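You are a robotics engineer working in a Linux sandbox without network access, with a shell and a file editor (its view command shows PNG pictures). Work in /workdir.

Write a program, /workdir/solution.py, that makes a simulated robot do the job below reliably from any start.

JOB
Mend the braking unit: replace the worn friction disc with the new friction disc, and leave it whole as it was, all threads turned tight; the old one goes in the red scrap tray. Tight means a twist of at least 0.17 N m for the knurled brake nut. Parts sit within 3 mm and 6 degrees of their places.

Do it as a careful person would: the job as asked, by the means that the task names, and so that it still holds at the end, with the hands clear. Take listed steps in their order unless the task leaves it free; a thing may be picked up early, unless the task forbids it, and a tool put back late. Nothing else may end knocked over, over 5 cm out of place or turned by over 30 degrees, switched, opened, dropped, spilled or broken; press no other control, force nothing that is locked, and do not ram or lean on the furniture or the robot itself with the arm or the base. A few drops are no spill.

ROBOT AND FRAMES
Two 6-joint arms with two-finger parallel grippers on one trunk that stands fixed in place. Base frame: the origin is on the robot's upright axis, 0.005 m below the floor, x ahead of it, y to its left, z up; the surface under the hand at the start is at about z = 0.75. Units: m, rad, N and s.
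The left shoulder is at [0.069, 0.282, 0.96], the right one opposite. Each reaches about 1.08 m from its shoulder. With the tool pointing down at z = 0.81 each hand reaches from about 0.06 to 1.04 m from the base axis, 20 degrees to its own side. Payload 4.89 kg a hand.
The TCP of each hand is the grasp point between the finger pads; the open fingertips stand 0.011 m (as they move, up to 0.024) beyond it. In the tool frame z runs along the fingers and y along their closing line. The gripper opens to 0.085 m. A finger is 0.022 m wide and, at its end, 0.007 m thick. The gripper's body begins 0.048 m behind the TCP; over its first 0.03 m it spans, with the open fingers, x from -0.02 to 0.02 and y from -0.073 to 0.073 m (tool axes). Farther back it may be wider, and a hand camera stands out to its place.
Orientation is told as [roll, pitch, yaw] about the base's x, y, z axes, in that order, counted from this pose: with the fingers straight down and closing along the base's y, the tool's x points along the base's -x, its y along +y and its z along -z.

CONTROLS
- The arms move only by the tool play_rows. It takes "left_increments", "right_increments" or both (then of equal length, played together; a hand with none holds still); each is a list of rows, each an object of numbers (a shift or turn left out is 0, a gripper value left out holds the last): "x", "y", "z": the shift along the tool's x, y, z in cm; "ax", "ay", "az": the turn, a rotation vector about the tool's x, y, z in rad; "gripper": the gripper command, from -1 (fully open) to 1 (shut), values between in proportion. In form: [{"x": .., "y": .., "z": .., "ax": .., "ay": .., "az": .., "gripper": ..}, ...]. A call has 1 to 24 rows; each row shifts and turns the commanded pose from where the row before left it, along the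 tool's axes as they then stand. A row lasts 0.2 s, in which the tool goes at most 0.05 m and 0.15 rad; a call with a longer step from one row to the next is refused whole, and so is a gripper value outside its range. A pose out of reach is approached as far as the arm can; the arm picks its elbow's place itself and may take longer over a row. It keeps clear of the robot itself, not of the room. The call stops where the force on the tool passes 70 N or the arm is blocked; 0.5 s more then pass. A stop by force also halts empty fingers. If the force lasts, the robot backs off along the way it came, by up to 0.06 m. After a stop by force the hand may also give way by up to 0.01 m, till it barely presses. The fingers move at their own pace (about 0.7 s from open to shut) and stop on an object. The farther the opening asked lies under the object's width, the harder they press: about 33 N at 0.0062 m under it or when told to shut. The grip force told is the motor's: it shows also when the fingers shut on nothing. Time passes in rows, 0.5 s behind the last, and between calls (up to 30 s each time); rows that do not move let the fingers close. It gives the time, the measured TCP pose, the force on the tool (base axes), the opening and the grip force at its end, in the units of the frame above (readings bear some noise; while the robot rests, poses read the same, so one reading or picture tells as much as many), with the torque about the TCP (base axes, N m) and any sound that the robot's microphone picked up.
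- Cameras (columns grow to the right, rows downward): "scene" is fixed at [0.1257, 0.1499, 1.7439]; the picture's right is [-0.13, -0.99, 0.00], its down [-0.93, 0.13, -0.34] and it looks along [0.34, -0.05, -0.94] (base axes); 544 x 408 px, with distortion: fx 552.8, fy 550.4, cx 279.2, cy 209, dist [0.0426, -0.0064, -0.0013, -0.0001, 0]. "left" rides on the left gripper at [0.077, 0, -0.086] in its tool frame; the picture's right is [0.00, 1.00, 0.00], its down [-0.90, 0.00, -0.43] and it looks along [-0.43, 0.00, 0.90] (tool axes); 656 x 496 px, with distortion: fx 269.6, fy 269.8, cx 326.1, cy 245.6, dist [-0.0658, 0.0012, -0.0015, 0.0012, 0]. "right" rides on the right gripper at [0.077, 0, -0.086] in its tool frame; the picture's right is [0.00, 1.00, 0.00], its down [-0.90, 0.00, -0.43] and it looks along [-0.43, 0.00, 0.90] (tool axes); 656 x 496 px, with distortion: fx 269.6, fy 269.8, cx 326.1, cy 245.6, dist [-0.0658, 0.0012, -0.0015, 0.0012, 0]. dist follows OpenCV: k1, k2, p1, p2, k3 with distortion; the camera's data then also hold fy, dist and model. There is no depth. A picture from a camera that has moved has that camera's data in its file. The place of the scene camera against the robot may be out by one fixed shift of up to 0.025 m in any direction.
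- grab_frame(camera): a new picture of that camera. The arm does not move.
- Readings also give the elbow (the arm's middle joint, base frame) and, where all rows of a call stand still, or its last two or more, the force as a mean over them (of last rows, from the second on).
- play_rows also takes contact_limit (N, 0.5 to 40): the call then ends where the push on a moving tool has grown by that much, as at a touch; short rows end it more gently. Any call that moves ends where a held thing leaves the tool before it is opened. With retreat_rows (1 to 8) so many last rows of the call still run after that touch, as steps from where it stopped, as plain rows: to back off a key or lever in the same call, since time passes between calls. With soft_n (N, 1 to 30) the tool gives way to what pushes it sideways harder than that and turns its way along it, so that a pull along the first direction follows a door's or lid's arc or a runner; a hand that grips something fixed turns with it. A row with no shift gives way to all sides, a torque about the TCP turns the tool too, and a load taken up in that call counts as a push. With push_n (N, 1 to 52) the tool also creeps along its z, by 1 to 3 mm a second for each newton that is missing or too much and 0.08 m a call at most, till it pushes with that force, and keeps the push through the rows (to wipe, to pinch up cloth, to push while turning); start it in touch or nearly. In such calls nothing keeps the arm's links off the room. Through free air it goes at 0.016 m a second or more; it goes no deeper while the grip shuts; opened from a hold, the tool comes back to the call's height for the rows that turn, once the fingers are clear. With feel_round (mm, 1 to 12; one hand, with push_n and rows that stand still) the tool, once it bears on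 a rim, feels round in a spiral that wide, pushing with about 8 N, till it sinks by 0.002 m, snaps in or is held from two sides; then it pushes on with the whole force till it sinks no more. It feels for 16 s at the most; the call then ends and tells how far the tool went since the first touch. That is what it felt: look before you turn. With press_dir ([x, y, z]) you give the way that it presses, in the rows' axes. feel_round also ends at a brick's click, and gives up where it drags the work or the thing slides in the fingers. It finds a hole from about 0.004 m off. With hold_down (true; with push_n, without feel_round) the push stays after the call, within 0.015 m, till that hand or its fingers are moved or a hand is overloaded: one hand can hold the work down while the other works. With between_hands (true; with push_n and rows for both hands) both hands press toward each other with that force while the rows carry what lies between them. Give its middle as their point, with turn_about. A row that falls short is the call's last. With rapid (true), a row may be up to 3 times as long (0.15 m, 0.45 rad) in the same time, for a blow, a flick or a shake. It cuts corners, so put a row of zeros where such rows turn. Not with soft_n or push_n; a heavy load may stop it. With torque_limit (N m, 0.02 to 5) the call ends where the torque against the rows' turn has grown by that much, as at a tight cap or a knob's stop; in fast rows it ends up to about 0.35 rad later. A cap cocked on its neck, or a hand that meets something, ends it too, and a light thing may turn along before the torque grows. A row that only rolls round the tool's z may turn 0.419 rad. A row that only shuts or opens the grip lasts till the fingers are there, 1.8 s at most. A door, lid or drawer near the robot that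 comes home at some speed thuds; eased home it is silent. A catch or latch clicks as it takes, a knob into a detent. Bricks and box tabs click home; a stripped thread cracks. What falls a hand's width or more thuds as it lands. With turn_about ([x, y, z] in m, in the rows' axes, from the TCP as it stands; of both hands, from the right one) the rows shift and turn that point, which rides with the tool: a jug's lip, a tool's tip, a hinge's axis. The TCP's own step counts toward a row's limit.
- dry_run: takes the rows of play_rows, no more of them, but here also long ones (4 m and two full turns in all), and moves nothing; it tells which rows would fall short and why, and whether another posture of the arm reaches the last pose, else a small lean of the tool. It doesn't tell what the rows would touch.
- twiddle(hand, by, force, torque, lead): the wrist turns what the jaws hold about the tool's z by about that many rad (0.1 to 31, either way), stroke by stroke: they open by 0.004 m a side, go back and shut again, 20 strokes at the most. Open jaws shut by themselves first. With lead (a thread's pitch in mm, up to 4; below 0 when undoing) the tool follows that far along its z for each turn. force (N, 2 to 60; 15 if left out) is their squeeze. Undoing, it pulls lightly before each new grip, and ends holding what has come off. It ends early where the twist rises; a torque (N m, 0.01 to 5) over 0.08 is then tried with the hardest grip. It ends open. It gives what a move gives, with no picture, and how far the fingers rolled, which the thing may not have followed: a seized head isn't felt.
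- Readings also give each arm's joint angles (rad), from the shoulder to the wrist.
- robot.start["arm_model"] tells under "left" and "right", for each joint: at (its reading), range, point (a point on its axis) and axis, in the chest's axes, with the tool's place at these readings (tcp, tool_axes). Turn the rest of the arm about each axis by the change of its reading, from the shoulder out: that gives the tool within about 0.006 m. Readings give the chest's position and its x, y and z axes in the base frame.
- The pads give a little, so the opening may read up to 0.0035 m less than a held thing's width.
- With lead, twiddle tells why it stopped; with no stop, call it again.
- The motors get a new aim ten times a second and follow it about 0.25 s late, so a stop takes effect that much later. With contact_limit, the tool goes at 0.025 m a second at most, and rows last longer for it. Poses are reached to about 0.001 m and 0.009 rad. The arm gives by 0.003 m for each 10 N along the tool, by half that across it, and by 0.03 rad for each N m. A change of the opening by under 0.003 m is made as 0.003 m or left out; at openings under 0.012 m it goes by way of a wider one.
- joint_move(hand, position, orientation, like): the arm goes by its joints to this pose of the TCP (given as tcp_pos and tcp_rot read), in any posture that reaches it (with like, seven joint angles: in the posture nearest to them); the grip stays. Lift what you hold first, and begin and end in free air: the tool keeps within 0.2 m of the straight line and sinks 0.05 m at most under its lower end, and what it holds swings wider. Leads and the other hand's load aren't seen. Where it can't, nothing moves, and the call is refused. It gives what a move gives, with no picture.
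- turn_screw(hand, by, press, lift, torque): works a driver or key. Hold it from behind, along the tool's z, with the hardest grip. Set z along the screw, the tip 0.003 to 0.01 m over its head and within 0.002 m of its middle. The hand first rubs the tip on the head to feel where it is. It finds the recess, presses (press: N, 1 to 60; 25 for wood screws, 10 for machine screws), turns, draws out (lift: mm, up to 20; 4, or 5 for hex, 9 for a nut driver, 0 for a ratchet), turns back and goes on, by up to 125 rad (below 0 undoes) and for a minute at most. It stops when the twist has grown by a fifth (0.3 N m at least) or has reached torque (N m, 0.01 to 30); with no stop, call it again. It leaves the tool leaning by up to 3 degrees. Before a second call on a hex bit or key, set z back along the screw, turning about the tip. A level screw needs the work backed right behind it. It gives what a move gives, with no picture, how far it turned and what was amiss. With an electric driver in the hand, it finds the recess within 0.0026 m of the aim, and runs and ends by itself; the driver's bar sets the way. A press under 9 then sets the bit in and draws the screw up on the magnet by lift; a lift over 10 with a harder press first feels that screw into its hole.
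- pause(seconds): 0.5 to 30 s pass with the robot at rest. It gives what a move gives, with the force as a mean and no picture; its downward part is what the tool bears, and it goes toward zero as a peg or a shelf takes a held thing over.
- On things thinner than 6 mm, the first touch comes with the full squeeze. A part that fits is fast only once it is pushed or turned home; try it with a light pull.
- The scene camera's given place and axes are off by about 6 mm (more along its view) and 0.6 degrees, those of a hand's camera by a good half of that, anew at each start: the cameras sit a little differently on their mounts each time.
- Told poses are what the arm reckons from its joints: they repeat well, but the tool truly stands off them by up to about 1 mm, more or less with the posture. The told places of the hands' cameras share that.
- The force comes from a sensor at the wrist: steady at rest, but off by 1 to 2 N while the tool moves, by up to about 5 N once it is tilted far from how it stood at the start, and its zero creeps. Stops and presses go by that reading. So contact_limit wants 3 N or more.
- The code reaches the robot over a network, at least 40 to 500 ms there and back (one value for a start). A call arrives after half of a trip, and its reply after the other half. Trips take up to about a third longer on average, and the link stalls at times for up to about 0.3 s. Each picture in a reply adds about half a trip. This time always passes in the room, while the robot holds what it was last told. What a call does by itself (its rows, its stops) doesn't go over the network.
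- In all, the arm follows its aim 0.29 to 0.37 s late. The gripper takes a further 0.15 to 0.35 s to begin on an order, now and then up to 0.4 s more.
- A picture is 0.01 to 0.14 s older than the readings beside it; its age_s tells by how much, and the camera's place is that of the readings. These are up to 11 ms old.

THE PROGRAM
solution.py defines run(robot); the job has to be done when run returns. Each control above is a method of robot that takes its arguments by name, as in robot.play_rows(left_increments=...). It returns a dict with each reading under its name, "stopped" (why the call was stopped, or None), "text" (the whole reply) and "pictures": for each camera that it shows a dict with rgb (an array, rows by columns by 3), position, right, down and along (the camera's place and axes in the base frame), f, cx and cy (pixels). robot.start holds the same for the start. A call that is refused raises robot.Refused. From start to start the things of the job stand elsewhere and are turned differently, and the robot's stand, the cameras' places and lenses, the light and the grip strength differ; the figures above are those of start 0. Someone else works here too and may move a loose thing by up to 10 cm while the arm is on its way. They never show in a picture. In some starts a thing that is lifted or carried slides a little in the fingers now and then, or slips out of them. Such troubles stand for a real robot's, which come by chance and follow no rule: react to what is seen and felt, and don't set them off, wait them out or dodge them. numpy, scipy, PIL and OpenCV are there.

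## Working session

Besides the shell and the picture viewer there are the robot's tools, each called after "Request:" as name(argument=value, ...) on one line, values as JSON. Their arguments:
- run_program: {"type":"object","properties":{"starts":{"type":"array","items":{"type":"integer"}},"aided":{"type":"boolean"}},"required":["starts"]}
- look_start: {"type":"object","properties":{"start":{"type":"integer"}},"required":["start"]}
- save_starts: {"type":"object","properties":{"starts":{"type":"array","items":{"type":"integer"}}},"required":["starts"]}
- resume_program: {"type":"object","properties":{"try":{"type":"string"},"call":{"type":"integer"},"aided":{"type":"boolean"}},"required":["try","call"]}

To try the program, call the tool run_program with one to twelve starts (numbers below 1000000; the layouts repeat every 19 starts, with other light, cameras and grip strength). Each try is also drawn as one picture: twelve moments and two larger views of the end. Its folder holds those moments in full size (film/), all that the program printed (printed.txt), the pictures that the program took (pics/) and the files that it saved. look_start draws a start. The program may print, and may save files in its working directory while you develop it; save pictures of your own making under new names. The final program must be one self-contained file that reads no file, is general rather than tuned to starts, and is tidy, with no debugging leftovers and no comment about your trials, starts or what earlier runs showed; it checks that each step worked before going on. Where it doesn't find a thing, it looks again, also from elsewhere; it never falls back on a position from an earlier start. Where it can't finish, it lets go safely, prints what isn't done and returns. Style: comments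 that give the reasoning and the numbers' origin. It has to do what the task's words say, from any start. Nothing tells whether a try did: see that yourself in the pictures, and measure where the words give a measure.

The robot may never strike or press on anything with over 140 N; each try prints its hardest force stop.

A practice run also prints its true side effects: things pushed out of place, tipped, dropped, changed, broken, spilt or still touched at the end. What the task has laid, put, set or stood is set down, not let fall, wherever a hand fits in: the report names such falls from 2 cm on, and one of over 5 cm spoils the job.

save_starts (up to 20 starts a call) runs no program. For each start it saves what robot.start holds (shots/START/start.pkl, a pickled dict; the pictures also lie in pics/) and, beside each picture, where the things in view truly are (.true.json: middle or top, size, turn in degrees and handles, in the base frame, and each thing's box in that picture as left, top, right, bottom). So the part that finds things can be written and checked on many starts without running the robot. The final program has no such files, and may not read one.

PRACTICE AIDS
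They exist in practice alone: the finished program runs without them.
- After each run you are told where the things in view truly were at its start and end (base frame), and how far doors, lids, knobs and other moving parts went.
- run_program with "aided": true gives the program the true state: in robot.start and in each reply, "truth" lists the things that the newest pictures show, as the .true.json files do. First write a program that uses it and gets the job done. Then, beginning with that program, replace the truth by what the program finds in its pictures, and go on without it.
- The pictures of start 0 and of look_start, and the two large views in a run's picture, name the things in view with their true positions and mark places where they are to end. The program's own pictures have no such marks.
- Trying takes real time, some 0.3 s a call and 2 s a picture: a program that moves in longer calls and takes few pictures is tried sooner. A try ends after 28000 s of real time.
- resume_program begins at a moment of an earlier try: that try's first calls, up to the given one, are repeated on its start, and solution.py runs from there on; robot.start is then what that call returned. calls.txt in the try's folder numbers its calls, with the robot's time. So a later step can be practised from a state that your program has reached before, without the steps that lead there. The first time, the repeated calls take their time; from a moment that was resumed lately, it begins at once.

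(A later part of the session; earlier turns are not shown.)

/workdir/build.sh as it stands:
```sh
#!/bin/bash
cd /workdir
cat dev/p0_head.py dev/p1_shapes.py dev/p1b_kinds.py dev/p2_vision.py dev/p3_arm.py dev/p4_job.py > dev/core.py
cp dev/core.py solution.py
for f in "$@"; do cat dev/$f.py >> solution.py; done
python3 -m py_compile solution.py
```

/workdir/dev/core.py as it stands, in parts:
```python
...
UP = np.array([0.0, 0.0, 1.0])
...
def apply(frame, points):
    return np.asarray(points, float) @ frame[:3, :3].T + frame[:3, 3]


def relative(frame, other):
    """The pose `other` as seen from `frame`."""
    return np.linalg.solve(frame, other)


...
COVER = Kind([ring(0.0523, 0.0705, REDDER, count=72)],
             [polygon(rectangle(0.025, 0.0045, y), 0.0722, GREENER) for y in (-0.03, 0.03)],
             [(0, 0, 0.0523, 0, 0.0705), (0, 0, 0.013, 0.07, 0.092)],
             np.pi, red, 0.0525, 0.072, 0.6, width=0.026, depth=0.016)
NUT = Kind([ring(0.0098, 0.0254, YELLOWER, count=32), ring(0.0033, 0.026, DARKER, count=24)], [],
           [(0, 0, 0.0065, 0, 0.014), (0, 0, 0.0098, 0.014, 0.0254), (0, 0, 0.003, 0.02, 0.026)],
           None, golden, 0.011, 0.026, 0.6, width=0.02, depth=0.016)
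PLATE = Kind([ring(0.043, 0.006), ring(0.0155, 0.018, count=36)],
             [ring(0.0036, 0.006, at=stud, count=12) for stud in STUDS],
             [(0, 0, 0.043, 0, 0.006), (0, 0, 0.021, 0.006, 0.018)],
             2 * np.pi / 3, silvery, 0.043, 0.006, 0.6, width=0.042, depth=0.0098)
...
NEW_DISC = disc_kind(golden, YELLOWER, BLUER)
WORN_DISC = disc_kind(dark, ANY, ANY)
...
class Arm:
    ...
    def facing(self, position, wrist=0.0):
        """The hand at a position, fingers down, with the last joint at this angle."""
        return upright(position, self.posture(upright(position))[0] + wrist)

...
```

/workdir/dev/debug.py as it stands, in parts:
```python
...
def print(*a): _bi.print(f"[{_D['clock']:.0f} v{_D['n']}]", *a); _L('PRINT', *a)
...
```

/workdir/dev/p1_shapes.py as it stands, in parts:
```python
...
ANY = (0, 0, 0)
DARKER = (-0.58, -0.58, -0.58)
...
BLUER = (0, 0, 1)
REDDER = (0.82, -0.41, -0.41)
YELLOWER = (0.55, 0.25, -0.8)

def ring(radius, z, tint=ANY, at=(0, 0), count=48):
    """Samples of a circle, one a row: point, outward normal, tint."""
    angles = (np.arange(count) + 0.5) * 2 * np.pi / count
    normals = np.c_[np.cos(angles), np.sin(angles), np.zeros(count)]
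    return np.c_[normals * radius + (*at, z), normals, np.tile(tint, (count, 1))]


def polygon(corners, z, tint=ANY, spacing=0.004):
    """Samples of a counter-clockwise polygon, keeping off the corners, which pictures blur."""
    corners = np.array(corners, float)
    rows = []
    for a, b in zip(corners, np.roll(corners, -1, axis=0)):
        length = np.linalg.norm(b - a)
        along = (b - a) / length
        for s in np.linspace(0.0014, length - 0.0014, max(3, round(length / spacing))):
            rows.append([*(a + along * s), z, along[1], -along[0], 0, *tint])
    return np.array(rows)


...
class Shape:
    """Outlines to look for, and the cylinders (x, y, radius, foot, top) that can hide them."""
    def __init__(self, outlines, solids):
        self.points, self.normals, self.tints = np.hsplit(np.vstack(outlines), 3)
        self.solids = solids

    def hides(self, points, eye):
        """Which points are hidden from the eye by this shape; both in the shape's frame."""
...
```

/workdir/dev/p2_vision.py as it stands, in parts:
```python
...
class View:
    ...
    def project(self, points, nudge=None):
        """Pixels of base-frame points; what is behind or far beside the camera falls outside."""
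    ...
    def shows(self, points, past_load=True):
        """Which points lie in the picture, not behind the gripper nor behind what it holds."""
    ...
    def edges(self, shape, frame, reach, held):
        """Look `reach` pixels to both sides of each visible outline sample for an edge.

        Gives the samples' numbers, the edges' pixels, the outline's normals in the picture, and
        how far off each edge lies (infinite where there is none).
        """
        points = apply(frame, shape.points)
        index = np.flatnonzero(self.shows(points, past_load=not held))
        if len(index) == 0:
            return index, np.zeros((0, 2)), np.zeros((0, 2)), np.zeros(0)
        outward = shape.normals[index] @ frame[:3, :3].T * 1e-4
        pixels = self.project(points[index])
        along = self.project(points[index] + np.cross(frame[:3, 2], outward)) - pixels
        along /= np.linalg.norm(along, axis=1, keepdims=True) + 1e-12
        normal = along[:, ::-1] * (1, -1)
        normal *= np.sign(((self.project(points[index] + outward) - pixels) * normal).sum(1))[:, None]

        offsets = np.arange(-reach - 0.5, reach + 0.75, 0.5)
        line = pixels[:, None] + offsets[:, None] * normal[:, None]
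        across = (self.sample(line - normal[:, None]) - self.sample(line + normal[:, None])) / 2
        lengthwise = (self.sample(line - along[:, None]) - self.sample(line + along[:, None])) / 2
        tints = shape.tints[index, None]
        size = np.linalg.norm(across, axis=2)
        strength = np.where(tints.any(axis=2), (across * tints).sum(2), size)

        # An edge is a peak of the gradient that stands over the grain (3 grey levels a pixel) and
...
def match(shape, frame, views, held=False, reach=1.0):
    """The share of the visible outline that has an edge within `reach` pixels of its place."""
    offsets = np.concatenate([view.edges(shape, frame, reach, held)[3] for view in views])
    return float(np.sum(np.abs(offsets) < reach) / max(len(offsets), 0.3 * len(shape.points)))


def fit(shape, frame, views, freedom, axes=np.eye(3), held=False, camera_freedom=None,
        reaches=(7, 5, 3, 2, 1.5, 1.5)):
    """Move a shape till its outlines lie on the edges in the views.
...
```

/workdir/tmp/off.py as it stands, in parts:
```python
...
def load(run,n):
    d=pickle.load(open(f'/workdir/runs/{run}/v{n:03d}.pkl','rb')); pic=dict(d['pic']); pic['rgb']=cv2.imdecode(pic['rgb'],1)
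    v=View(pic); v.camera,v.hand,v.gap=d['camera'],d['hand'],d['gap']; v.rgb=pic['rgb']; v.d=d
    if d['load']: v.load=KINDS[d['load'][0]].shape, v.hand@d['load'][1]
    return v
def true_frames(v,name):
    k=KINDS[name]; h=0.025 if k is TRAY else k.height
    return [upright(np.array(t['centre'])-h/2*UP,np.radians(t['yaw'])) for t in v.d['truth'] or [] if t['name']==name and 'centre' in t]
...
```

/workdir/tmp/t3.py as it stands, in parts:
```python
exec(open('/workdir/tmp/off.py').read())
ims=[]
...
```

Request:
run_program(starts=[6,11,18,12,15,16,17], aided=true)

```text
start 6: the program ran to its end; ended at 161 s after 105 calls; force stops 0; side effects: none; picture: runs/013_start6/film.png
truly, at the start (base frame, m): braking unit middle [0.735, 0.148, 0.786], turned -158.0 degrees; new friction disc middle [0.732, 0.4, 0.751], turned -155.0 degrees; red brake cover middle [0.735, 0.148, 0.83], turned -158.0 degrees; red scrap tray top [0.635, -0.174, 0.745], turned -120.0 degrees; red scrap tray middle [0.635, -0.174, 0.754], turned -120.0 degrees; spares board middle [0.836, 0.312, 0.745], turned -106.0 degrees; brake leaflet middle [0.867, -0.148, 0.874], turned -121.0 degrees
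truly, at the end (base frame, m): braking unit middle [0.735, 0.148, 0.786], turned -158.0 degrees; new friction disc middle [0.732, 0.4, 0.751], turned -155.0 degrees; pressure plate middle [0.735, 0.148, 0.825], turned -158.0 degrees; knurled brake nut middle [0.749, 0.114, 0.835], turned -157.0 degrees; knurled brake nut middle [0.758, 0.177, 0.835], turned -158.0 degrees; knurled brake nut middle [0.699, 0.153, 0.835], turned -158.0 degrees; red brake cover middle [0.716, -0.016, 0.787], turned -170.0 degrees; worn friction disc middle [0.735, 0.148, 0.817], turned -158.0 degrees; red scrap tray top [0.635, -0.174, 0.745], turned -120.0 degrees; spares board middle [0.836, 0.312, 0.745], turned -106.0 degrees; brake leaflet middle [0.867, -0.148, 0.874], turned -121.0 degrees; red scrap tray middle [0.635, -0.174, 0.754], turned -120.0 degrees
[61 v8] 0.0:-2N 0.0:-5N 0.0:-9N 0.0:-12N 0.0:-15N 0.0:-18N 6.7:-1N<pop> {'braking unit': [0.735, 0.148, 0.786], 'red brake cover': [0.735, 0.149, 0.837]}
[65 v8] touch 1.0:0N
[90 v8] 1.1:2N 1.0:4N 1.0:6N 1.0:8N 0.9:10N 0.9:12N 0.9:14N 0.9:16N 0.8:18N 0.8:20N 0.8:22N 0.8:24N 0.7:25N 0.0:25N<snap> 0.0:28N 0.0:30N 0.0:32N 0.0:34N 0.0:36N -0.1:38N -0.5:39N -1.0:39N {'braking unit': [0.735, 0.148, 0.786], 'red brake cover': [0.735, 0.148, 0.83]}
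[108 v8] -1.0:36N -1.0:32N -1.0:28N -1.0:24N -1.0:20N -1.0:16N -0.9:12N -0.9:8N -0.9:4N -0.9:0N -0.9:-4N -0.9:-8N -0.9:-12N -0.9:-16N -1.0:-20N 11.2:-1N<pop> {'braking unit': [0.735, 0.148, 0.786], 'red brake cover': [0.735, 0.149, 0.842]}
[158 v10] 0.0:0N 0.0:-4N 0.0:-6N 0.0:-6N 0.1:-7N 0.1:-9N 0.1:-12N 0.1:-13N 0.2:-16N 0.2:-17N 0.2:-19N 0.2:-21N {'braking unit': [0.735, 0.148, 0.786], 'red brake cover': [0.716, -0.016, 0.787]}

start 11: the program ran to its end; ended at 143 s after 104 calls; force stops 0; side effects: none; picture: runs/013_start11/film.png
truly, at the start (base frame, m): braking unit middle [0.673, 0.13, 0.78], turned -139.0 degrees; new friction disc middle [0.788, 0.408, 0.753], turned -119.0 degrees; red brake cover middle [0.673, 0.13, 0.824], turned -139.0 degrees; red scrap tray top [0.794, -0.17, 0.739], turned -74.0 degrees; spares board middle [0.798, 0.443, 0.739], turned -100.0 degrees; red scrap tray middle [0.794, -0.17, 0.748], turned -74.0 degrees
truly, at the end (base frame, m): braking unit middle [0.673, 0.13, 0.78], turned -139.0 degrees; new friction disc middle [0.788, 0.408, 0.753], turned -119.0 degrees; pressure plate middle [0.673, 0.13, 0.819], turned -139.0 degrees; knurled brake nut middle [0.697, 0.102, 0.829], turned -139.0 degrees; knurled brake nut middle [0.685, 0.165, 0.829], turned -139.0 degrees; knurled brake nut middle [0.636, 0.124, 0.829], turned -139.0 degrees; red brake cover middle [0.651, -0.033, 0.781], turned -153.0 degrees; worn friction disc middle [0.673, 0.13, 0.811], turned -139.0 degrees; red scrap tray top [0.794, -0.17, 0.739], turned -74.0 degrees; red scrap tray middle [0.794, -0.17, 0.748], turned -74.0 degrees; brake leaflet middle [1.021, 0.18, 0.868], turned -97.0 degrees; spares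 board middle [0.798, 0.443, 0.739], turned -100.0 degrees
[55 v8] -0.1:0N -0.1:-3N -0.1:-6N -0.1:-9N -0.1:-12N -0.1:-15N -0.1:-18N 7.3:-1N<pop> {'braking unit': [0.673, 0.13, 0.78], 'red brake cover': [0.673, 0.131, 0.832]}
[59 v8] touch 1.4:0N
[80 v8] 1.3:2N 1.2:4N 1.1:6N 1.1:7N 1.1:9N 1.1:11N 1.1:14N 1.0:15N 1.0:17N 1.0:19N 1.0:21N 0.9:23N 0.0:24N<snap> 0.0:26N 0.0:28N 0.0:30N 0.0:32N 0.0:34N 0.0:36N -0.3:38N -1.0:40N -1.4:40N {'braking unit': [0.673, 0.13, 0.78], 'red brake cover': [0.673, 0.13, 0.824]}
[94 v8] -1.4:37N -1.4:33N -1.4:29N -1.4:24N -1.4:20N -1.4:16N -1.4:12N -1.4:7N -1.4:3N -1.4:-2N -1.4:-8N -1.4:-14N -1.4:-20N 6.7:-1N<pop> {'braking unit': [0.673, 0.13, 0.78], 'red brake cover': [0.672, 0.131, 0.833]}
[140 v10] 0.0:-4N 0.1:-6N 0.1:-10N 0.1:-12N 0.1:-15N 0.1:-19N 0.1:-22N 0.2:-25N 0.8:-27N 1.3:-27N 2.7:-30N 3.2:-30N {'braking unit': [0.672, 0.131, 0.781], 'red brake cover': [0.651, -0.033, 0.781]}

start 18: the program ran to its end; ended at 148 s after 111 calls; force stops 0; side effects: none; picture: runs/013_start18/film.png
truly, at the start (base frame, m): braking unit middle [0.885, 0.162, 0.791], turned -120.0 degrees; new friction disc middle [1.066, 0.261, 0.764], turned 124.0 degrees; red brake cover middle [0.885, 0.162, 0.835], turned -120.0 degrees; red scrap tray top [0.615, -0.197, 0.75], turned -145.0 degrees; red scrap tray middle [0.615, -0.197, 0.758], turned -145.0 degrees; brake leaflet middle [0.942, -0.172, 0.878], turned -142.0 degrees
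truly, at the end (base frame, m): braking unit middle [0.885, 0.162, 0.791], turned -120.0 degrees; pressure plate middle [0.885, 0.162, 0.83], turned -120.0 degrees; knurled brake nut middle [0.918, 0.144, 0.84], turned -118.0 degrees; knurled brake nut middle [0.885, 0.199, 0.84], turned -120.0 degrees; knurled brake nut middle [0.853, 0.143, 0.84], turned -120.0 degrees; red brake cover middle [0.798, 0.023, 0.792], turned -131.0 degrees; worn friction disc middle [0.885, 0.162, 0.822], turned -120.0 degrees; red scrap tray top [0.615, -0.197, 0.75], turned -145.0 degrees; spares board middle [1.069, 0.208, 0.75], turned -146.0 degrees; brake leaflet middle [0.942, -0.172, 0.878], turned -142.0 degrees
[61 v8] 0.0:0N 0.0:-2N 0.0:-5N 0.0:-8N 0.0:-10N 0.0:-14N 0.0:-17N 0.0:-20N 8.9:-1N<pop> {'braking unit': [0.885, 0.162, 0.791], 'red brake cover': [0.885, 0.162, 0.844]}
[65 v8] touch 1.0:1N
[86 v8] 1.0:2N 0.8:3N 0.8:6N 0.8:8N 0.8:9N 0.8:11N 0.7:13N 0.7:13N 0.7:15N 0.7:18N 0.7:18N 0.7:20N 0.6:23N 0.6:23N 0.6:24N 0.5:26N -0.3:26N<snap> -0.3:28N -0.3:29N -0.4:31N -1.1:32N -2.2:33N {'braking unit': [0.885, 0.162, 0.791], 'red brake cover': [0.885, 0.162, 0.835]}
[101 v8] -2.2:29N -2.2:26N -2.2:22N -2.2:19N -2.2:15N -2.2:12N -2.2:9N -2.2:6N -2.2:2N -2.2:-2N -2.2:-8N -2.2:-13N -2.2:-19N -2.2:-24N 8.1:-1N<pop> {'braking unit': [0.885, 0.162, 0.791], 'red brake cover': [0.885, 0.162, 0.845]}
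[145 v10] 0.0:-2N 0.0:-5N 0.1:-8N 0.1:-11N 0.1:-14N 0.1:-16N 0.1:-18N 0.6:-20N 1.3:-20N 2.1:-23N 3.5:-23N {'braking unit': [0.885, 0.162, 0.791], 'red brake cover': [0.798, 0.023, 0.792]}

start 12: the program ran to its end; ended at 168 s after 102 calls; force stops 0; side effects: none; picture: runs/013_start12/film.png
truly, at the start (base frame, m): braking unit middle [0.833, 0.14, 0.785], turned -47.0 degrees; new friction disc middle [0.932, 0.484, 0.758], turned 65.0 degrees; red brake cover middle [0.833, 0.14, 0.829], turned -47.0 degrees; red scrap tray top [0.929, -0.154, 0.744], turned -59.0 degrees
truly, at the end (base frame, m): braking unit middle [0.833, 0.14, 0.785], turned -47.0 degrees; new friction disc middle [0.932, 0.484, 0.758], turned 65.0 degrees; pressure plate middle [0.833, 0.14, 0.824], turned -47.0 degrees; knurled brake nut middle [0.86, 0.165, 0.834], turned -48.0 degrees; knurled brake nut middle [0.797, 0.151, 0.834], turned -47.0 degrees; knurled brake nut middle [0.841, 0.104, 0.834], turned -47.0 degrees; red brake cover middle [0.813, 0.303, 0.786], turned -35.0 degrees; worn friction disc middle [0.833, 0.14, 0.816], turned -47.0 degrees; red scrap tray top [0.929, -0.154, 0.744], turned -59.0 degrees; brake leaflet middle [1.096, 0.189, 0.872], turned -95.0 degrees; spares board middle [0.901, 0.466, 0.744], turned -128.0 degrees; red scrap tray middle [0.929, -0.154, 0.752], turned -59.0 degrees
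[62 v8] 0.0:-2N 0.0:-5N 0.0:-8N 0.0:-11N 3.9:-1N<pop> {'braking unit': [0.833, 0.14, 0.785], 'red brake cover': [0.832, 0.14, 0.833]}
[67 v8] touch 1.3:1N
[93 v8] 1.2:3N 1.2:5N 1.2:7N 1.1:8N 1.1:10N 1.1:12N 1.1:14N 1.0:15N 1.0:17N 1.0:17N 0.7:19N -0.1:21N<snap> -0.1:23N -0.1:25N -0.1:27N -0.1:28N -0.1:30N -0.1:32N -0.1:33N -0.1:34N -0.1:36N -0.1:37N {'braking unit': [0.833, 0.14, 0.785], 'red brake cover': [0.833, 0.14, 0.829]}
[111 v8] -0.1:36N -0.1:32N -0.1:28N -0.1:24N -0.1:21N -0.1:18N -0.1:14N -0.1:10N -0.1:7N -0.1:3N -0.1:-2N -0.1:-8N -0.1:-14N -0.1:-19N 9.3:-1N<pop> {'braking unit': [0.833, 0.14, 0.785], 'red brake cover': [0.833, 0.14, 0.838]}
[164 v10] 0.0:-4N 0.0:-6N 0.0:-9N 0.0:-11N 0.0:-15N 0.1:-18N 0.1:-20N 0.1:-24N 0.2:-26N 0.7:-26N 2.4:-28N 2.9:-28N {'braking unit': [0.833, 0.14, 0.785], 'red brake cover': [0.813, 0.303, 0.786]}

start 15: the program ran to its end; ended at 159 s after 99 calls; force stops 0; side effects: none; picture: runs/013_start15/film.png
truly, at the start (base frame, m): braking unit middle [0.643, 0.119, 0.787], turned -126.0 degrees; new friction disc middle [0.845, 0.34, 0.759], turned 127.0 degrees; red brake cover middle [0.643, 0.119, 0.831], turned -126.0 degrees; red scrap tray top [0.674, -0.156, 0.746], turned -109.0 degrees; red scrap tray middle [0.674, -0.156, 0.754], turned -109.0 degrees
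truly, at the end (base frame, m): braking unit middle [0.643, 0.119, 0.787], turned -126.0 degrees; new friction disc middle [0.845, 0.34, 0.759], turned 127.0 degrees; pressure plate middle [0.643, 0.119, 0.826], turned -126.0 degrees; knurled brake nut middle [0.673, 0.098, 0.836], turned -125.0 degrees; knurled brake nut middle [0.646, 0.156, 0.836], turned -126.0 degrees; knurled brake nut middle [0.609, 0.104, 0.836], turned -126.0 degrees; red brake cover middle [0.554, -0.021, 0.788], turned -141.0 degrees; worn friction disc middle [0.643, 0.119, 0.818], turned -126.0 degrees; red scrap tray top [0.674, -0.156, 0.746], turned -109.0 degrees; red scrap tray middle [0.674, -0.156, 0.754], turned -109.0 degrees; brake leaflet middle [0.966, 0.054, 0.875], turned -125.0 degrees; spares board middle [0.918, 0.354, 0.746], turned -121.0 degrees
[58 v8] -0.1:-2N -0.1:-5N 0.0:-8N 3.3:-1N<pop> {'braking unit': [0.643, 0.119, 0.787], 'red brake cover': [0.642, 0.119, 0.835]}
[62 v8] touch 1.2:1N
[87 v8] 1.0:3N 1.0:5N 0.9:5N 0.9:9N 0.8:11N 0.8:11N 0.8:13N 0.8:15N -0.2:15N<snap> -0.2:18N -0.2:20N -0.2:22N -0.2:24N -0.2:26N -0.2:29N -0.2:31N -0.2:33N -0.2:35N -0.5:37N -1.4:38N -1.9:39N -2.5:40N {'braking unit': [0.643, 0.119, 0.787], 'red brake cover': [0.643, 0.119, 0.831]}
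[104 v8] -2.6:35N -2.6:30N -2.6:26N -2.6:22N -2.6:18N -2.6:14N -2.6:9N -2.6:5N -2.6:0N -2.6:-4N -2.6:-8N -2.6:-13N -2.6:-17N 7.7:-0N<pop> {'braking unit': [0.643, 0.119, 0.787], 'red brake cover': [0.642, 0.12, 0.841]}
[155 v10] 0.1:-3N 0.1:-5N 0.1:-9N 0.1:-12N 0.1:-16N 0.1:-18N 0.1:-21N 0.7:-23N 1.3:-23N 2.2:-26N 3.7:-26N {'braking unit': [0.643, 0.119, 0.787], 'red brake cover': [0.554, -0.021, 0.788]}

start 16: the program ran to its end; ended at 129 s after 98 calls; force stops 0; side effects: none; picture: runs/013_start16/film.png
truly, at the start (base frame, m): braking unit middle [0.493, 0.166, 0.793], turned -99.0 degrees; new friction disc middle [0.751, 0.409, 0.764], turned -92.0 degrees; red brake cover middle [0.493, 0.166, 0.837], turned -99.0 degrees; red scrap tray top [0.59, -0.19, 0.752], turned -106.0 degrees; red scrap tray middle [0.59, -0.19, 0.76], turned -106.0 degrees; spares board middle [0.687, 0.413, 0.752], turned -101.0 degrees; brake leaflet middle [0.842, 0.117, 0.881], turned -96.0 degrees
truly, at the end (base frame, m): braking unit middle [0.493, 0.166, 0.793], turned -99.0 degrees; new friction disc middle [0.751, 0.409, 0.764], turned -92.0 degrees; pressure plate middle [0.493, 0.166, 0.832], turned -99.0 degrees; knurled brake nut middle [0.529, 0.161, 0.842], turned -99.0 degrees; knurled brake nut middle [0.48, 0.201, 0.842], turned -99.0 degrees; knurled brake nut middle [0.47, 0.138, 0.842], turned -99.0 degrees; red brake cover middle [0.473, 0.002, 0.794], turned -116.0 degrees; worn friction disc middle [0.493, 0.166, 0.824], turned -99.0 degrees; red scrap tray top [0.59, -0.19, 0.752], turned -106.0 degrees; brake leaflet middle [0.842, 0.117, 0.881], turned -96.0 degrees; spares board middle [0.687, 0.413, 0.752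], turned -101.0 degrees; red scrap tray middle [0.59, -0.19, 0.76], turned -106.0 degrees
[52 v8] 0.0:-3N 0.0:-6N 0.0:-10N 0.0:-13N 0.0:-16N 6.6:-2N<pop> {'braking unit': [0.493, 0.166, 0.793], 'red brake cover': [0.493, 0.166, 0.844]}
[55 v8] touch 1.2:1N
[74 v8] 1.1:2N 1.0:5N 1.0:8N 1.0:8N 1.0:10N 0.9:13N 0.9:15N 0.9:17N 0.8:20N 0.7:22N 0.0:23N<snap> 0.0:25N 0.0:28N 0.0:30N -0.5:32N -1.8:32N -1.9:32N -3.0:32N -3.3:34N -3.4:37N -3.4:40N -3.4:42N {'braking unit': [0.493, 0.166, 0.793], 'red brake cover': [0.493, 0.166, 0.837]}
[86 v8] -3.4:37N -3.5:32N -3.5:28N -3.5:22N -3.5:17N -3.5:12N -3.4:7N -3.4:2N -3.4:-3N -3.4:-8N -3.4:-13N -3.4:-18N 5.6:-3N<pop> {'braking unit': [0.493, 0.166, 0.793], 'red brake cover': [0.492, 0.166, 0.846]}
[126 v10] 0.1:-2N 0.1:-5N 0.1:-9N 0.1:-9N 0.1:-12N 0.1:-16N 0.1:-19N 1.8:-19N 2.6:-23N 3.8:-23N {'braking unit': [0.493, 0.166, 0.793], 'red brake cover': [0.473, 0.002, 0.794]}

start 17: the program ran to its end; ended at 162 s after 109 calls; force stops 0; side effects: none; picture: runs/013_start17/film.png
truly, at the start (base frame, m): braking unit middle [0.374, 0.056, 0.799], turned -75.0 degrees; new friction disc middle [0.436, 0.394, 0.772], turned -175.0 degrees; red brake cover middle [0.374, 0.056, 0.843], turned -75.0 degrees; red scrap tray top [0.534, -0.205, 0.758], turned -93.0 degrees; brake leaflet middle [0.697, 0.158, 0.887], turned -96.0 degrees; red scrap tray middle [0.534, -0.205, 0.766], turned -93.0 degrees; spares board middle [0.488, 0.382, 0.758], turned -107.0 degrees
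truly, at the end (base frame, m): braking unit middle [0.374, 0.056, 0.799], turned -75.0 degrees; new friction disc middle [0.436, 0.394, 0.772], turned -175.0 degrees; pressure plate middle [0.374, 0.056, 0.838], turned -75.0 degrees; knurled brake nut middle [0.41, 0.066, 0.848], turned -75.0 degrees; knurled brake nut middle [0.348, 0.083, 0.848], turned -75.0 degrees; knurled brake nut middle [0.364, 0.021, 0.848], turned -75.0 degrees; red brake cover middle [0.353, -0.107, 0.8], turned -90.0 degrees; worn friction disc middle [0.374, 0.056, 0.83], turned -75.0 degrees; red scrap tray top [0.534, -0.205, 0.758], turned -93.0 degrees; brake leaflet middle [0.697, 0.158, 0.887], turned -96.0 degrees; red scrap tray middle [0.534, -0.205, 0.766], turned -93.0 degrees; spares board middle [0.488, 0.382, 0.758], turned -107.0 degrees
[74 v12] 0.0:-2N 0.0:-6N 0.0:-9N 0.0:-12N 0.0:-16N 5.5:-1N<pop> {'braking unit': [0.374, 0.056, 0.799], 'red brake cover': [0.374, 0.056, 0.849]}
[78 v12] touch 1.2:1N
[100 v12] 1.1:3N 1.1:6N 1.1:7N 1.1:4N 1.1:8N 0.8:16N 0.8:16N 0.7:18N 0.7:16N 0.7:22N 0.6:24N -0.2:25N<snap> -0.3:28N -0.3:31N -1.1:32N -3.0:32N -3.0:32N -3.5:34N -3.8:35N -3.9:38N -3.9:40N -3.9:43N {'braking unit': [0.374, 0.056, 0.799], 'red brake cover': [0.374, 0.056, 0.843]}
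[114 v12] -3.9:38N -3.9:33N -3.9:27N -3.9:22N -3.9:17N -3.9:12N -3.9:7N -3.9:2N -3.9:-3N -3.9:-9N -3.9:-14N -3.9:-19N 5.6:-2N<pop> {'braking unit': [0.374, 0.056, 0.799], 'red brake cover': [0.373, 0.057, 0.852]}
[158 v14] 0.0:-4N 0.0:-8N 0.1:-11N 0.1:-15N 0.1:-18N 0.1:-21N 1.5:-21N 2.6:-23N 3.8:-23N {'braking unit': [0.374, 0.056, 0.799], 'red brake cover': [0.353, -0.107, 0.8]}
```

```bash
cd /workdir && mkdir -p dev/old && cp dev/p*.py dev/old/ && python3 - <<'E'
p='dev/p1_shapes.py'; s=open(p).read()
a=s.index('def ring('); b=s.index('def polygon(')
s=s[:a]+'''def ring(radius, z, tint=ANY, at=(0, 0), count=48, facing=1):
    """Samples of a circle, one a row: point, outward normal, tint, facing.

    `facing` is 1 for the rim of a top face, -1 for that of an underside, and 0 on a smooth flank.
    """
    angles = (np.arange(count) + 0.5) * 2 * np.pi / count
    normals = np.c_[np.cos(angles), np.sin(angles), np.zeros(count)]
    return np.c_[normals * radius + (*at, z), normals, np.tile((*tint, facing), (count, 1))]


def flank(radius, foot, top, tint=ANY, count=5):
    """Samples all over a cylinder's side; those on its skyline serve as outline."""
    heights = foot + (np.arange(count) + 0.5) * (top - foot) / count
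    return np.vstack([ring(radius, z, tint, facing=0) for z in heights])


'''+s[b:]
s=s.replace("along[1], -along[0], 0, *tint])","along[1], -along[0], 0, *tint, 1])")
s=s.replace('''        self.points, self.normals, self.tints = np.hsplit(np.vstack(outlines), 3)
        self.solids = solids
''','''        self.points, self.normals, self.tints, self.facing = np.hsplit(np.vstack(outlines), (3, 6, 9))
        self.tangents = np.where(self.facing, np.cross(UP, self.normals), UP)
        self.solids = solids

    def outline(self, eye):
        """The samples that show as edges to an eye in the shape's frame, and their ways outward."""
        rays = eye - self.points
        rays /= np.linalg.norm(rays, axis=1, keepdims=True)
        skyline = np.abs((rays * self.normals).sum(1)) < np.pi / 48 * np.hypot(rays[:, 0], rays[:, 1])
        end_on = np.abs((rays * self.tangents).sum(1)) > 0.93
        index = np.flatnonzero((skyline | (self.facing[:, 0] != 0)) & ~end_on)
        index = index[~self.hides(self.points[index], eye)]
        turned_away = (self.facing != 0) & (self.facing * rays[:, 2:] < 0.1)
        return index, np.where(turned_away, self.facing * UP, self.normals)[index]
''')
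open(p,'w').write(s)

p='dev/p2_vision.py'; s=open(p).read()
a=s.index("        points = apply(frame, shape.points)\n        index = np.flatnonzero(self.shows"); b=s.index("        offsets = np.arange(-reach")
s=s[:a]+'''        index, outward = shape.outline(relative(frame, self.camera)[:3, 3])
        shown = self.shows(apply(frame, shape.points[index]), past_load=not held)
        index, outward = index[shown], outward[shown]
        if len(index) == 0:
            return index, np.zeros((0, 2)), np.zeros((0, 2)), np.zeros(0)
        pixels, ahead, outside = (self.project(apply(frame, shape.points[index] + 1e-4 * way))
                                  for way in (0, shape.tangents[index], outward))
        along = (ahead - pixels) / (np.linalg.norm(ahead - pixels, axis=1, keepdims=True) + 1e-12)
        normal = along[:, ::-1] * (1, -1)
        normal *= np.sign(((outside - pixels) * normal).sum(1))[:, None]

'''+s[b:]
s=s.replace("max(len(offsets), 0.3 * len(shape.points)))","max(len(offsets), 0.3 * np.sum(shape.facing > 0)))")
open(p,'w').write(s)
E
./build.sh; cat > tmp/t4.py <<'E'
exec(open('/workdir/tmp/off.py').read())
# offsets of candidate outlines against fitted poses
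C={'red brake cover':(COVER,{'top':ring(0.0523,0.0705,REDDER),'foot':ring(0.0525,0,REDDER,facing=-1),'flank':flank(0.0525,0,0.07,REDDER,10),'knob':ring(0.013,0.0915),'knobflank':flank(0.013,0.073,0.091,DARKER),'knobfoot':ring(0.013,0.072,DARKER,facing=-1)}),
'knurled brake nut':(NUT,{'top':ring(0.0098,0.0254,YELLOWER),'hole':ring(0.0033,0.026,DARKER),'hflank':flank(0.0098,0.014,0.026,YELLOWER),'hfoot':ring(0.0098,0.0145,YELLOWER,facing=-1),'sflank':flank(0.0065,0,0.014,YELLOWER),'foot':ring(0.0065,0,YELLOWER,facing=-1)}),
'pressure plate':(PLATE,{'top':ring(0.043,0.006),'foot':ring(0.043,0,facing=-1),'hole':ring(0.0155,0.018),'collar':ring(0.021,0.018),'cfoot':ring(0.021,0.006,facing=-1),'cflank':flank(0.021,0.006,0.018)}),
'new friction disc':(NEW_DISC,{'top':ring(0.029,0.009,YELLOWER),'foot':ring(0.029,0,YELLOWER,facing=-1),'flank':flank(0.029,0,0.009,YELLOWER),'hub':ring(0.014,0.02,BLUER),'hfoot':ring(0.014,0.009,BLUER,facing=-1),'hflank':flank(0.014,0.009,0.02,BLUER)}),
'worn friction disc':(WORN_DISC,{'top':ring(0.029,0.009),'foot':ring(0.029,0,facing=-1),'hub':ring(0.014,0.02),'hfoot':ring(0.014,0.009,facing=-1),'hflank':flank(0.014,0.009,0.02)})}
from collections import defaultdict
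R=defaultdict(list)
for run in ['012_start%d'%s for s in (3,4,5,7,9,10,13,14)]:
    for f in sorted(glob.glob(f'runs/{run}/v*.pkl'))[8::2]:
        v=load(run,int(f[-7:-4]))
        for name,(k,os) in C.items():
            if v.d['load'] and v.d['load'][0]==name: continue
            for tf in true_frames(v,name):
                d=np.linalg.norm(tf[:3,3]-v.camera[:3,3])
                if d>0.27 or tf[2,3]>v.d['table']+0.02: continue
                fr=fit(k.shape,tf,[v],[.002,.002,0,0,0,0],reaches=(3,2))[0]
                if match(k.shape,fr,[v])<0.7: continue
                for on,o in os.items():
                    i,px,n,off=v.edges(Shape([o],k.solids),fr,2.0,False)
                    R[name,on]+=list(off*d/270*1000)
for key,o in sorted(R.items()):
    o=np.array(o); g=o[np.isfinite(o)]
    if len(g): print(key,len(o),'found %.2f'%(len(g)/len(o)),'median mm %.2f'%np.median(g),'iqr',np.round(np.percentile(g,[25,75]),2))
E
python3 tmp/t4.py
```

```text
Traceback (most recent call last):
  File "/workdir/tmp/t4.py", line 21, in <module>
    i,px,n,off=v.edges(Shape([o],k.solids),fr,2.0,False)
                                 ^^^^^^^^
AttributeError: 'Kind' object has no attribute 'solids'
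```

```bash
cd /workdir && sed -i 's/k.solids/k.shape.solids/' tmp/t4.py && python3 tmp/t4.py; python3 - <<'E'
exec(open('/workdir/tmp/off.py').read())
# did anything move by itself between pictures?
for run in sorted(glob.glob('runs/01[12]_*')):
    last={}
    for f in sorted(glob.glob(run+'/v*.pkl')):
        d=pickle.load(open(f,'rb'))
        for t in d['truth']:
            if 'centre' in t and t['name'] in ('braking unit','red scrap tray','spares board','brake leaflet','new friction disc'):
                c=np.array(t['centre'])
                if t['name'] in last and 0.004<np.linalg.norm(c-last[t['name']])<0.15: print(f,t['name'],last[t['name']],c)
                last[t['name']]=c
E
```

```text
('knurled brake nut', 'foot') 1441 found 0.93 median mm -0.14 iqr [-0.34  0.  ]
('knurled brake nut', 'hflank') 570 found 0.94 median mm -0.35 iqr [-0.6  -0.15]
('knurled brake nut', 'hfoot') 1672 found 0.48 median mm -0.58 iqr [-0.82 -0.39]
('knurled brake nut', 'hole') 3103 found 1.00 median mm -0.13 iqr [-0.3  0. ]
('knurled brake nut', 'sflank') 85 found 1.00 median mm 0.06 iqr [-0.13  0.16]
('knurled brake nut', 'top') 3056 found 0.94 median mm -0.13 iqr [-0.3   0.15]
('new friction disc', 'flank') 63 found 0.90 median mm -0.22 iqr [-0.34 -0.14]
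('new friction disc', 'foot') 203 found 0.83 median mm -0.72 iqr [-0.95 -0.52]
('new friction disc', 'hflank') 61 found 0.84 median mm -0.06 iqr [-0.46  0.2 ]
('new friction disc', 'hfoot') 238 found 0.26 median mm -1.01 iqr [-1.57 -0.41]
('new friction disc', 'hub') 429 found 1.00 median mm 0.20 iqr [0.1  0.33]
('new friction disc', 'top') 428 found 0.91 median mm -0.15 iqr [-0.3   0.06]
('pressure plate', 'cflank') 80 found 0.95 median mm 0.03 iqr [-0.48  0.41]
('pressure plate', 'cfoot') 354 found 0.89 median mm -0.10 iqr [-0.29  0.2 ]
('pressure plate', 'collar') 707 found 0.74 median mm -0.52 iqr [-0.87 -0.03]
('pressure plate', 'foot') 293 found 1.00 median mm -0.58 iqr [-1.14 -0.02]
('pressure plate', 'hole') 677 found 1.00 median mm -0.16 iqr [-0.36 -0.02]
('pressure plate', 'top') 711 found 0.98 median mm -0.18 iqr [-0.36 -0.02]
('red brake cover', 'flank') 136 found 1.00 median mm 0.22 iqr [-0.16  0.66]
('red brake cover', 'foot') 245 found 0.89 median mm -0.49 iqr [-0.75 -0.27]
('red brake cover', 'knob') 456 found 0.68 median mm 0.16 iqr [-0.37  1.17]
('red brake cover', 'knobflank') 126 found 0.98 median mm 0.55 iqr [0.25 0.81]
('red brake cover', 'knobfoot') 369 found 0.89 median mm -0.26 iqr [-0.41 -0.13]
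('red brake cover', 'top') 610 found 0.95 median mm 0.07 iqr [-0.18  0.29]
('worn friction disc', 'foot') 241 found 1.00 median mm 0.10 iqr [-0.18  0.29]
('worn friction disc', 'hflank') 40 found 1.00 median mm -0.36 iqr [-0.77 -0.13]
('worn friction disc', 'hfoot') 285 found 0.85 median mm 0.00 iqr [-1.23  0.36]
('worn friction disc', 'hub') 576 found 1.00 median mm 0.09 iqr [-0.05  0.27]
('worn friction disc', 'top') 576 found 0.97 median mm -0.15 iqr [-0.95  0.21]
runs/011_start2/v039.pkl new friction disc [0.665 0.092 0.86 ] [0.666 0.091 0.83 ]
runs/012_start10/v046.pkl new friction disc [0.398 0.306 0.855] [0.399 0.305 0.824]
runs/012_start14/v039.pkl new friction disc [0.633 0.184 0.86 ] [0.633 0.184 0.83 ]
runs/012_start3/v040.pkl new friction disc [0.732 0.141 0.847] [0.732 0.141 0.818]
runs/012_start4/v039.pkl new friction disc [0.441 0.106 0.857] [0.441 0.107 0.827]
runs/012_start5/v039.pkl new friction disc [0.47  0.04  0.847] [0.47  0.04  0.818]
runs/012_start7/v039.pkl new friction disc [0.469 0.11  0.854] [0.469 0.11  0.826]
runs/012_start9/v039.pkl new friction disc [0.719 0.078 0.856] [0.719 0.079 0.827]
```

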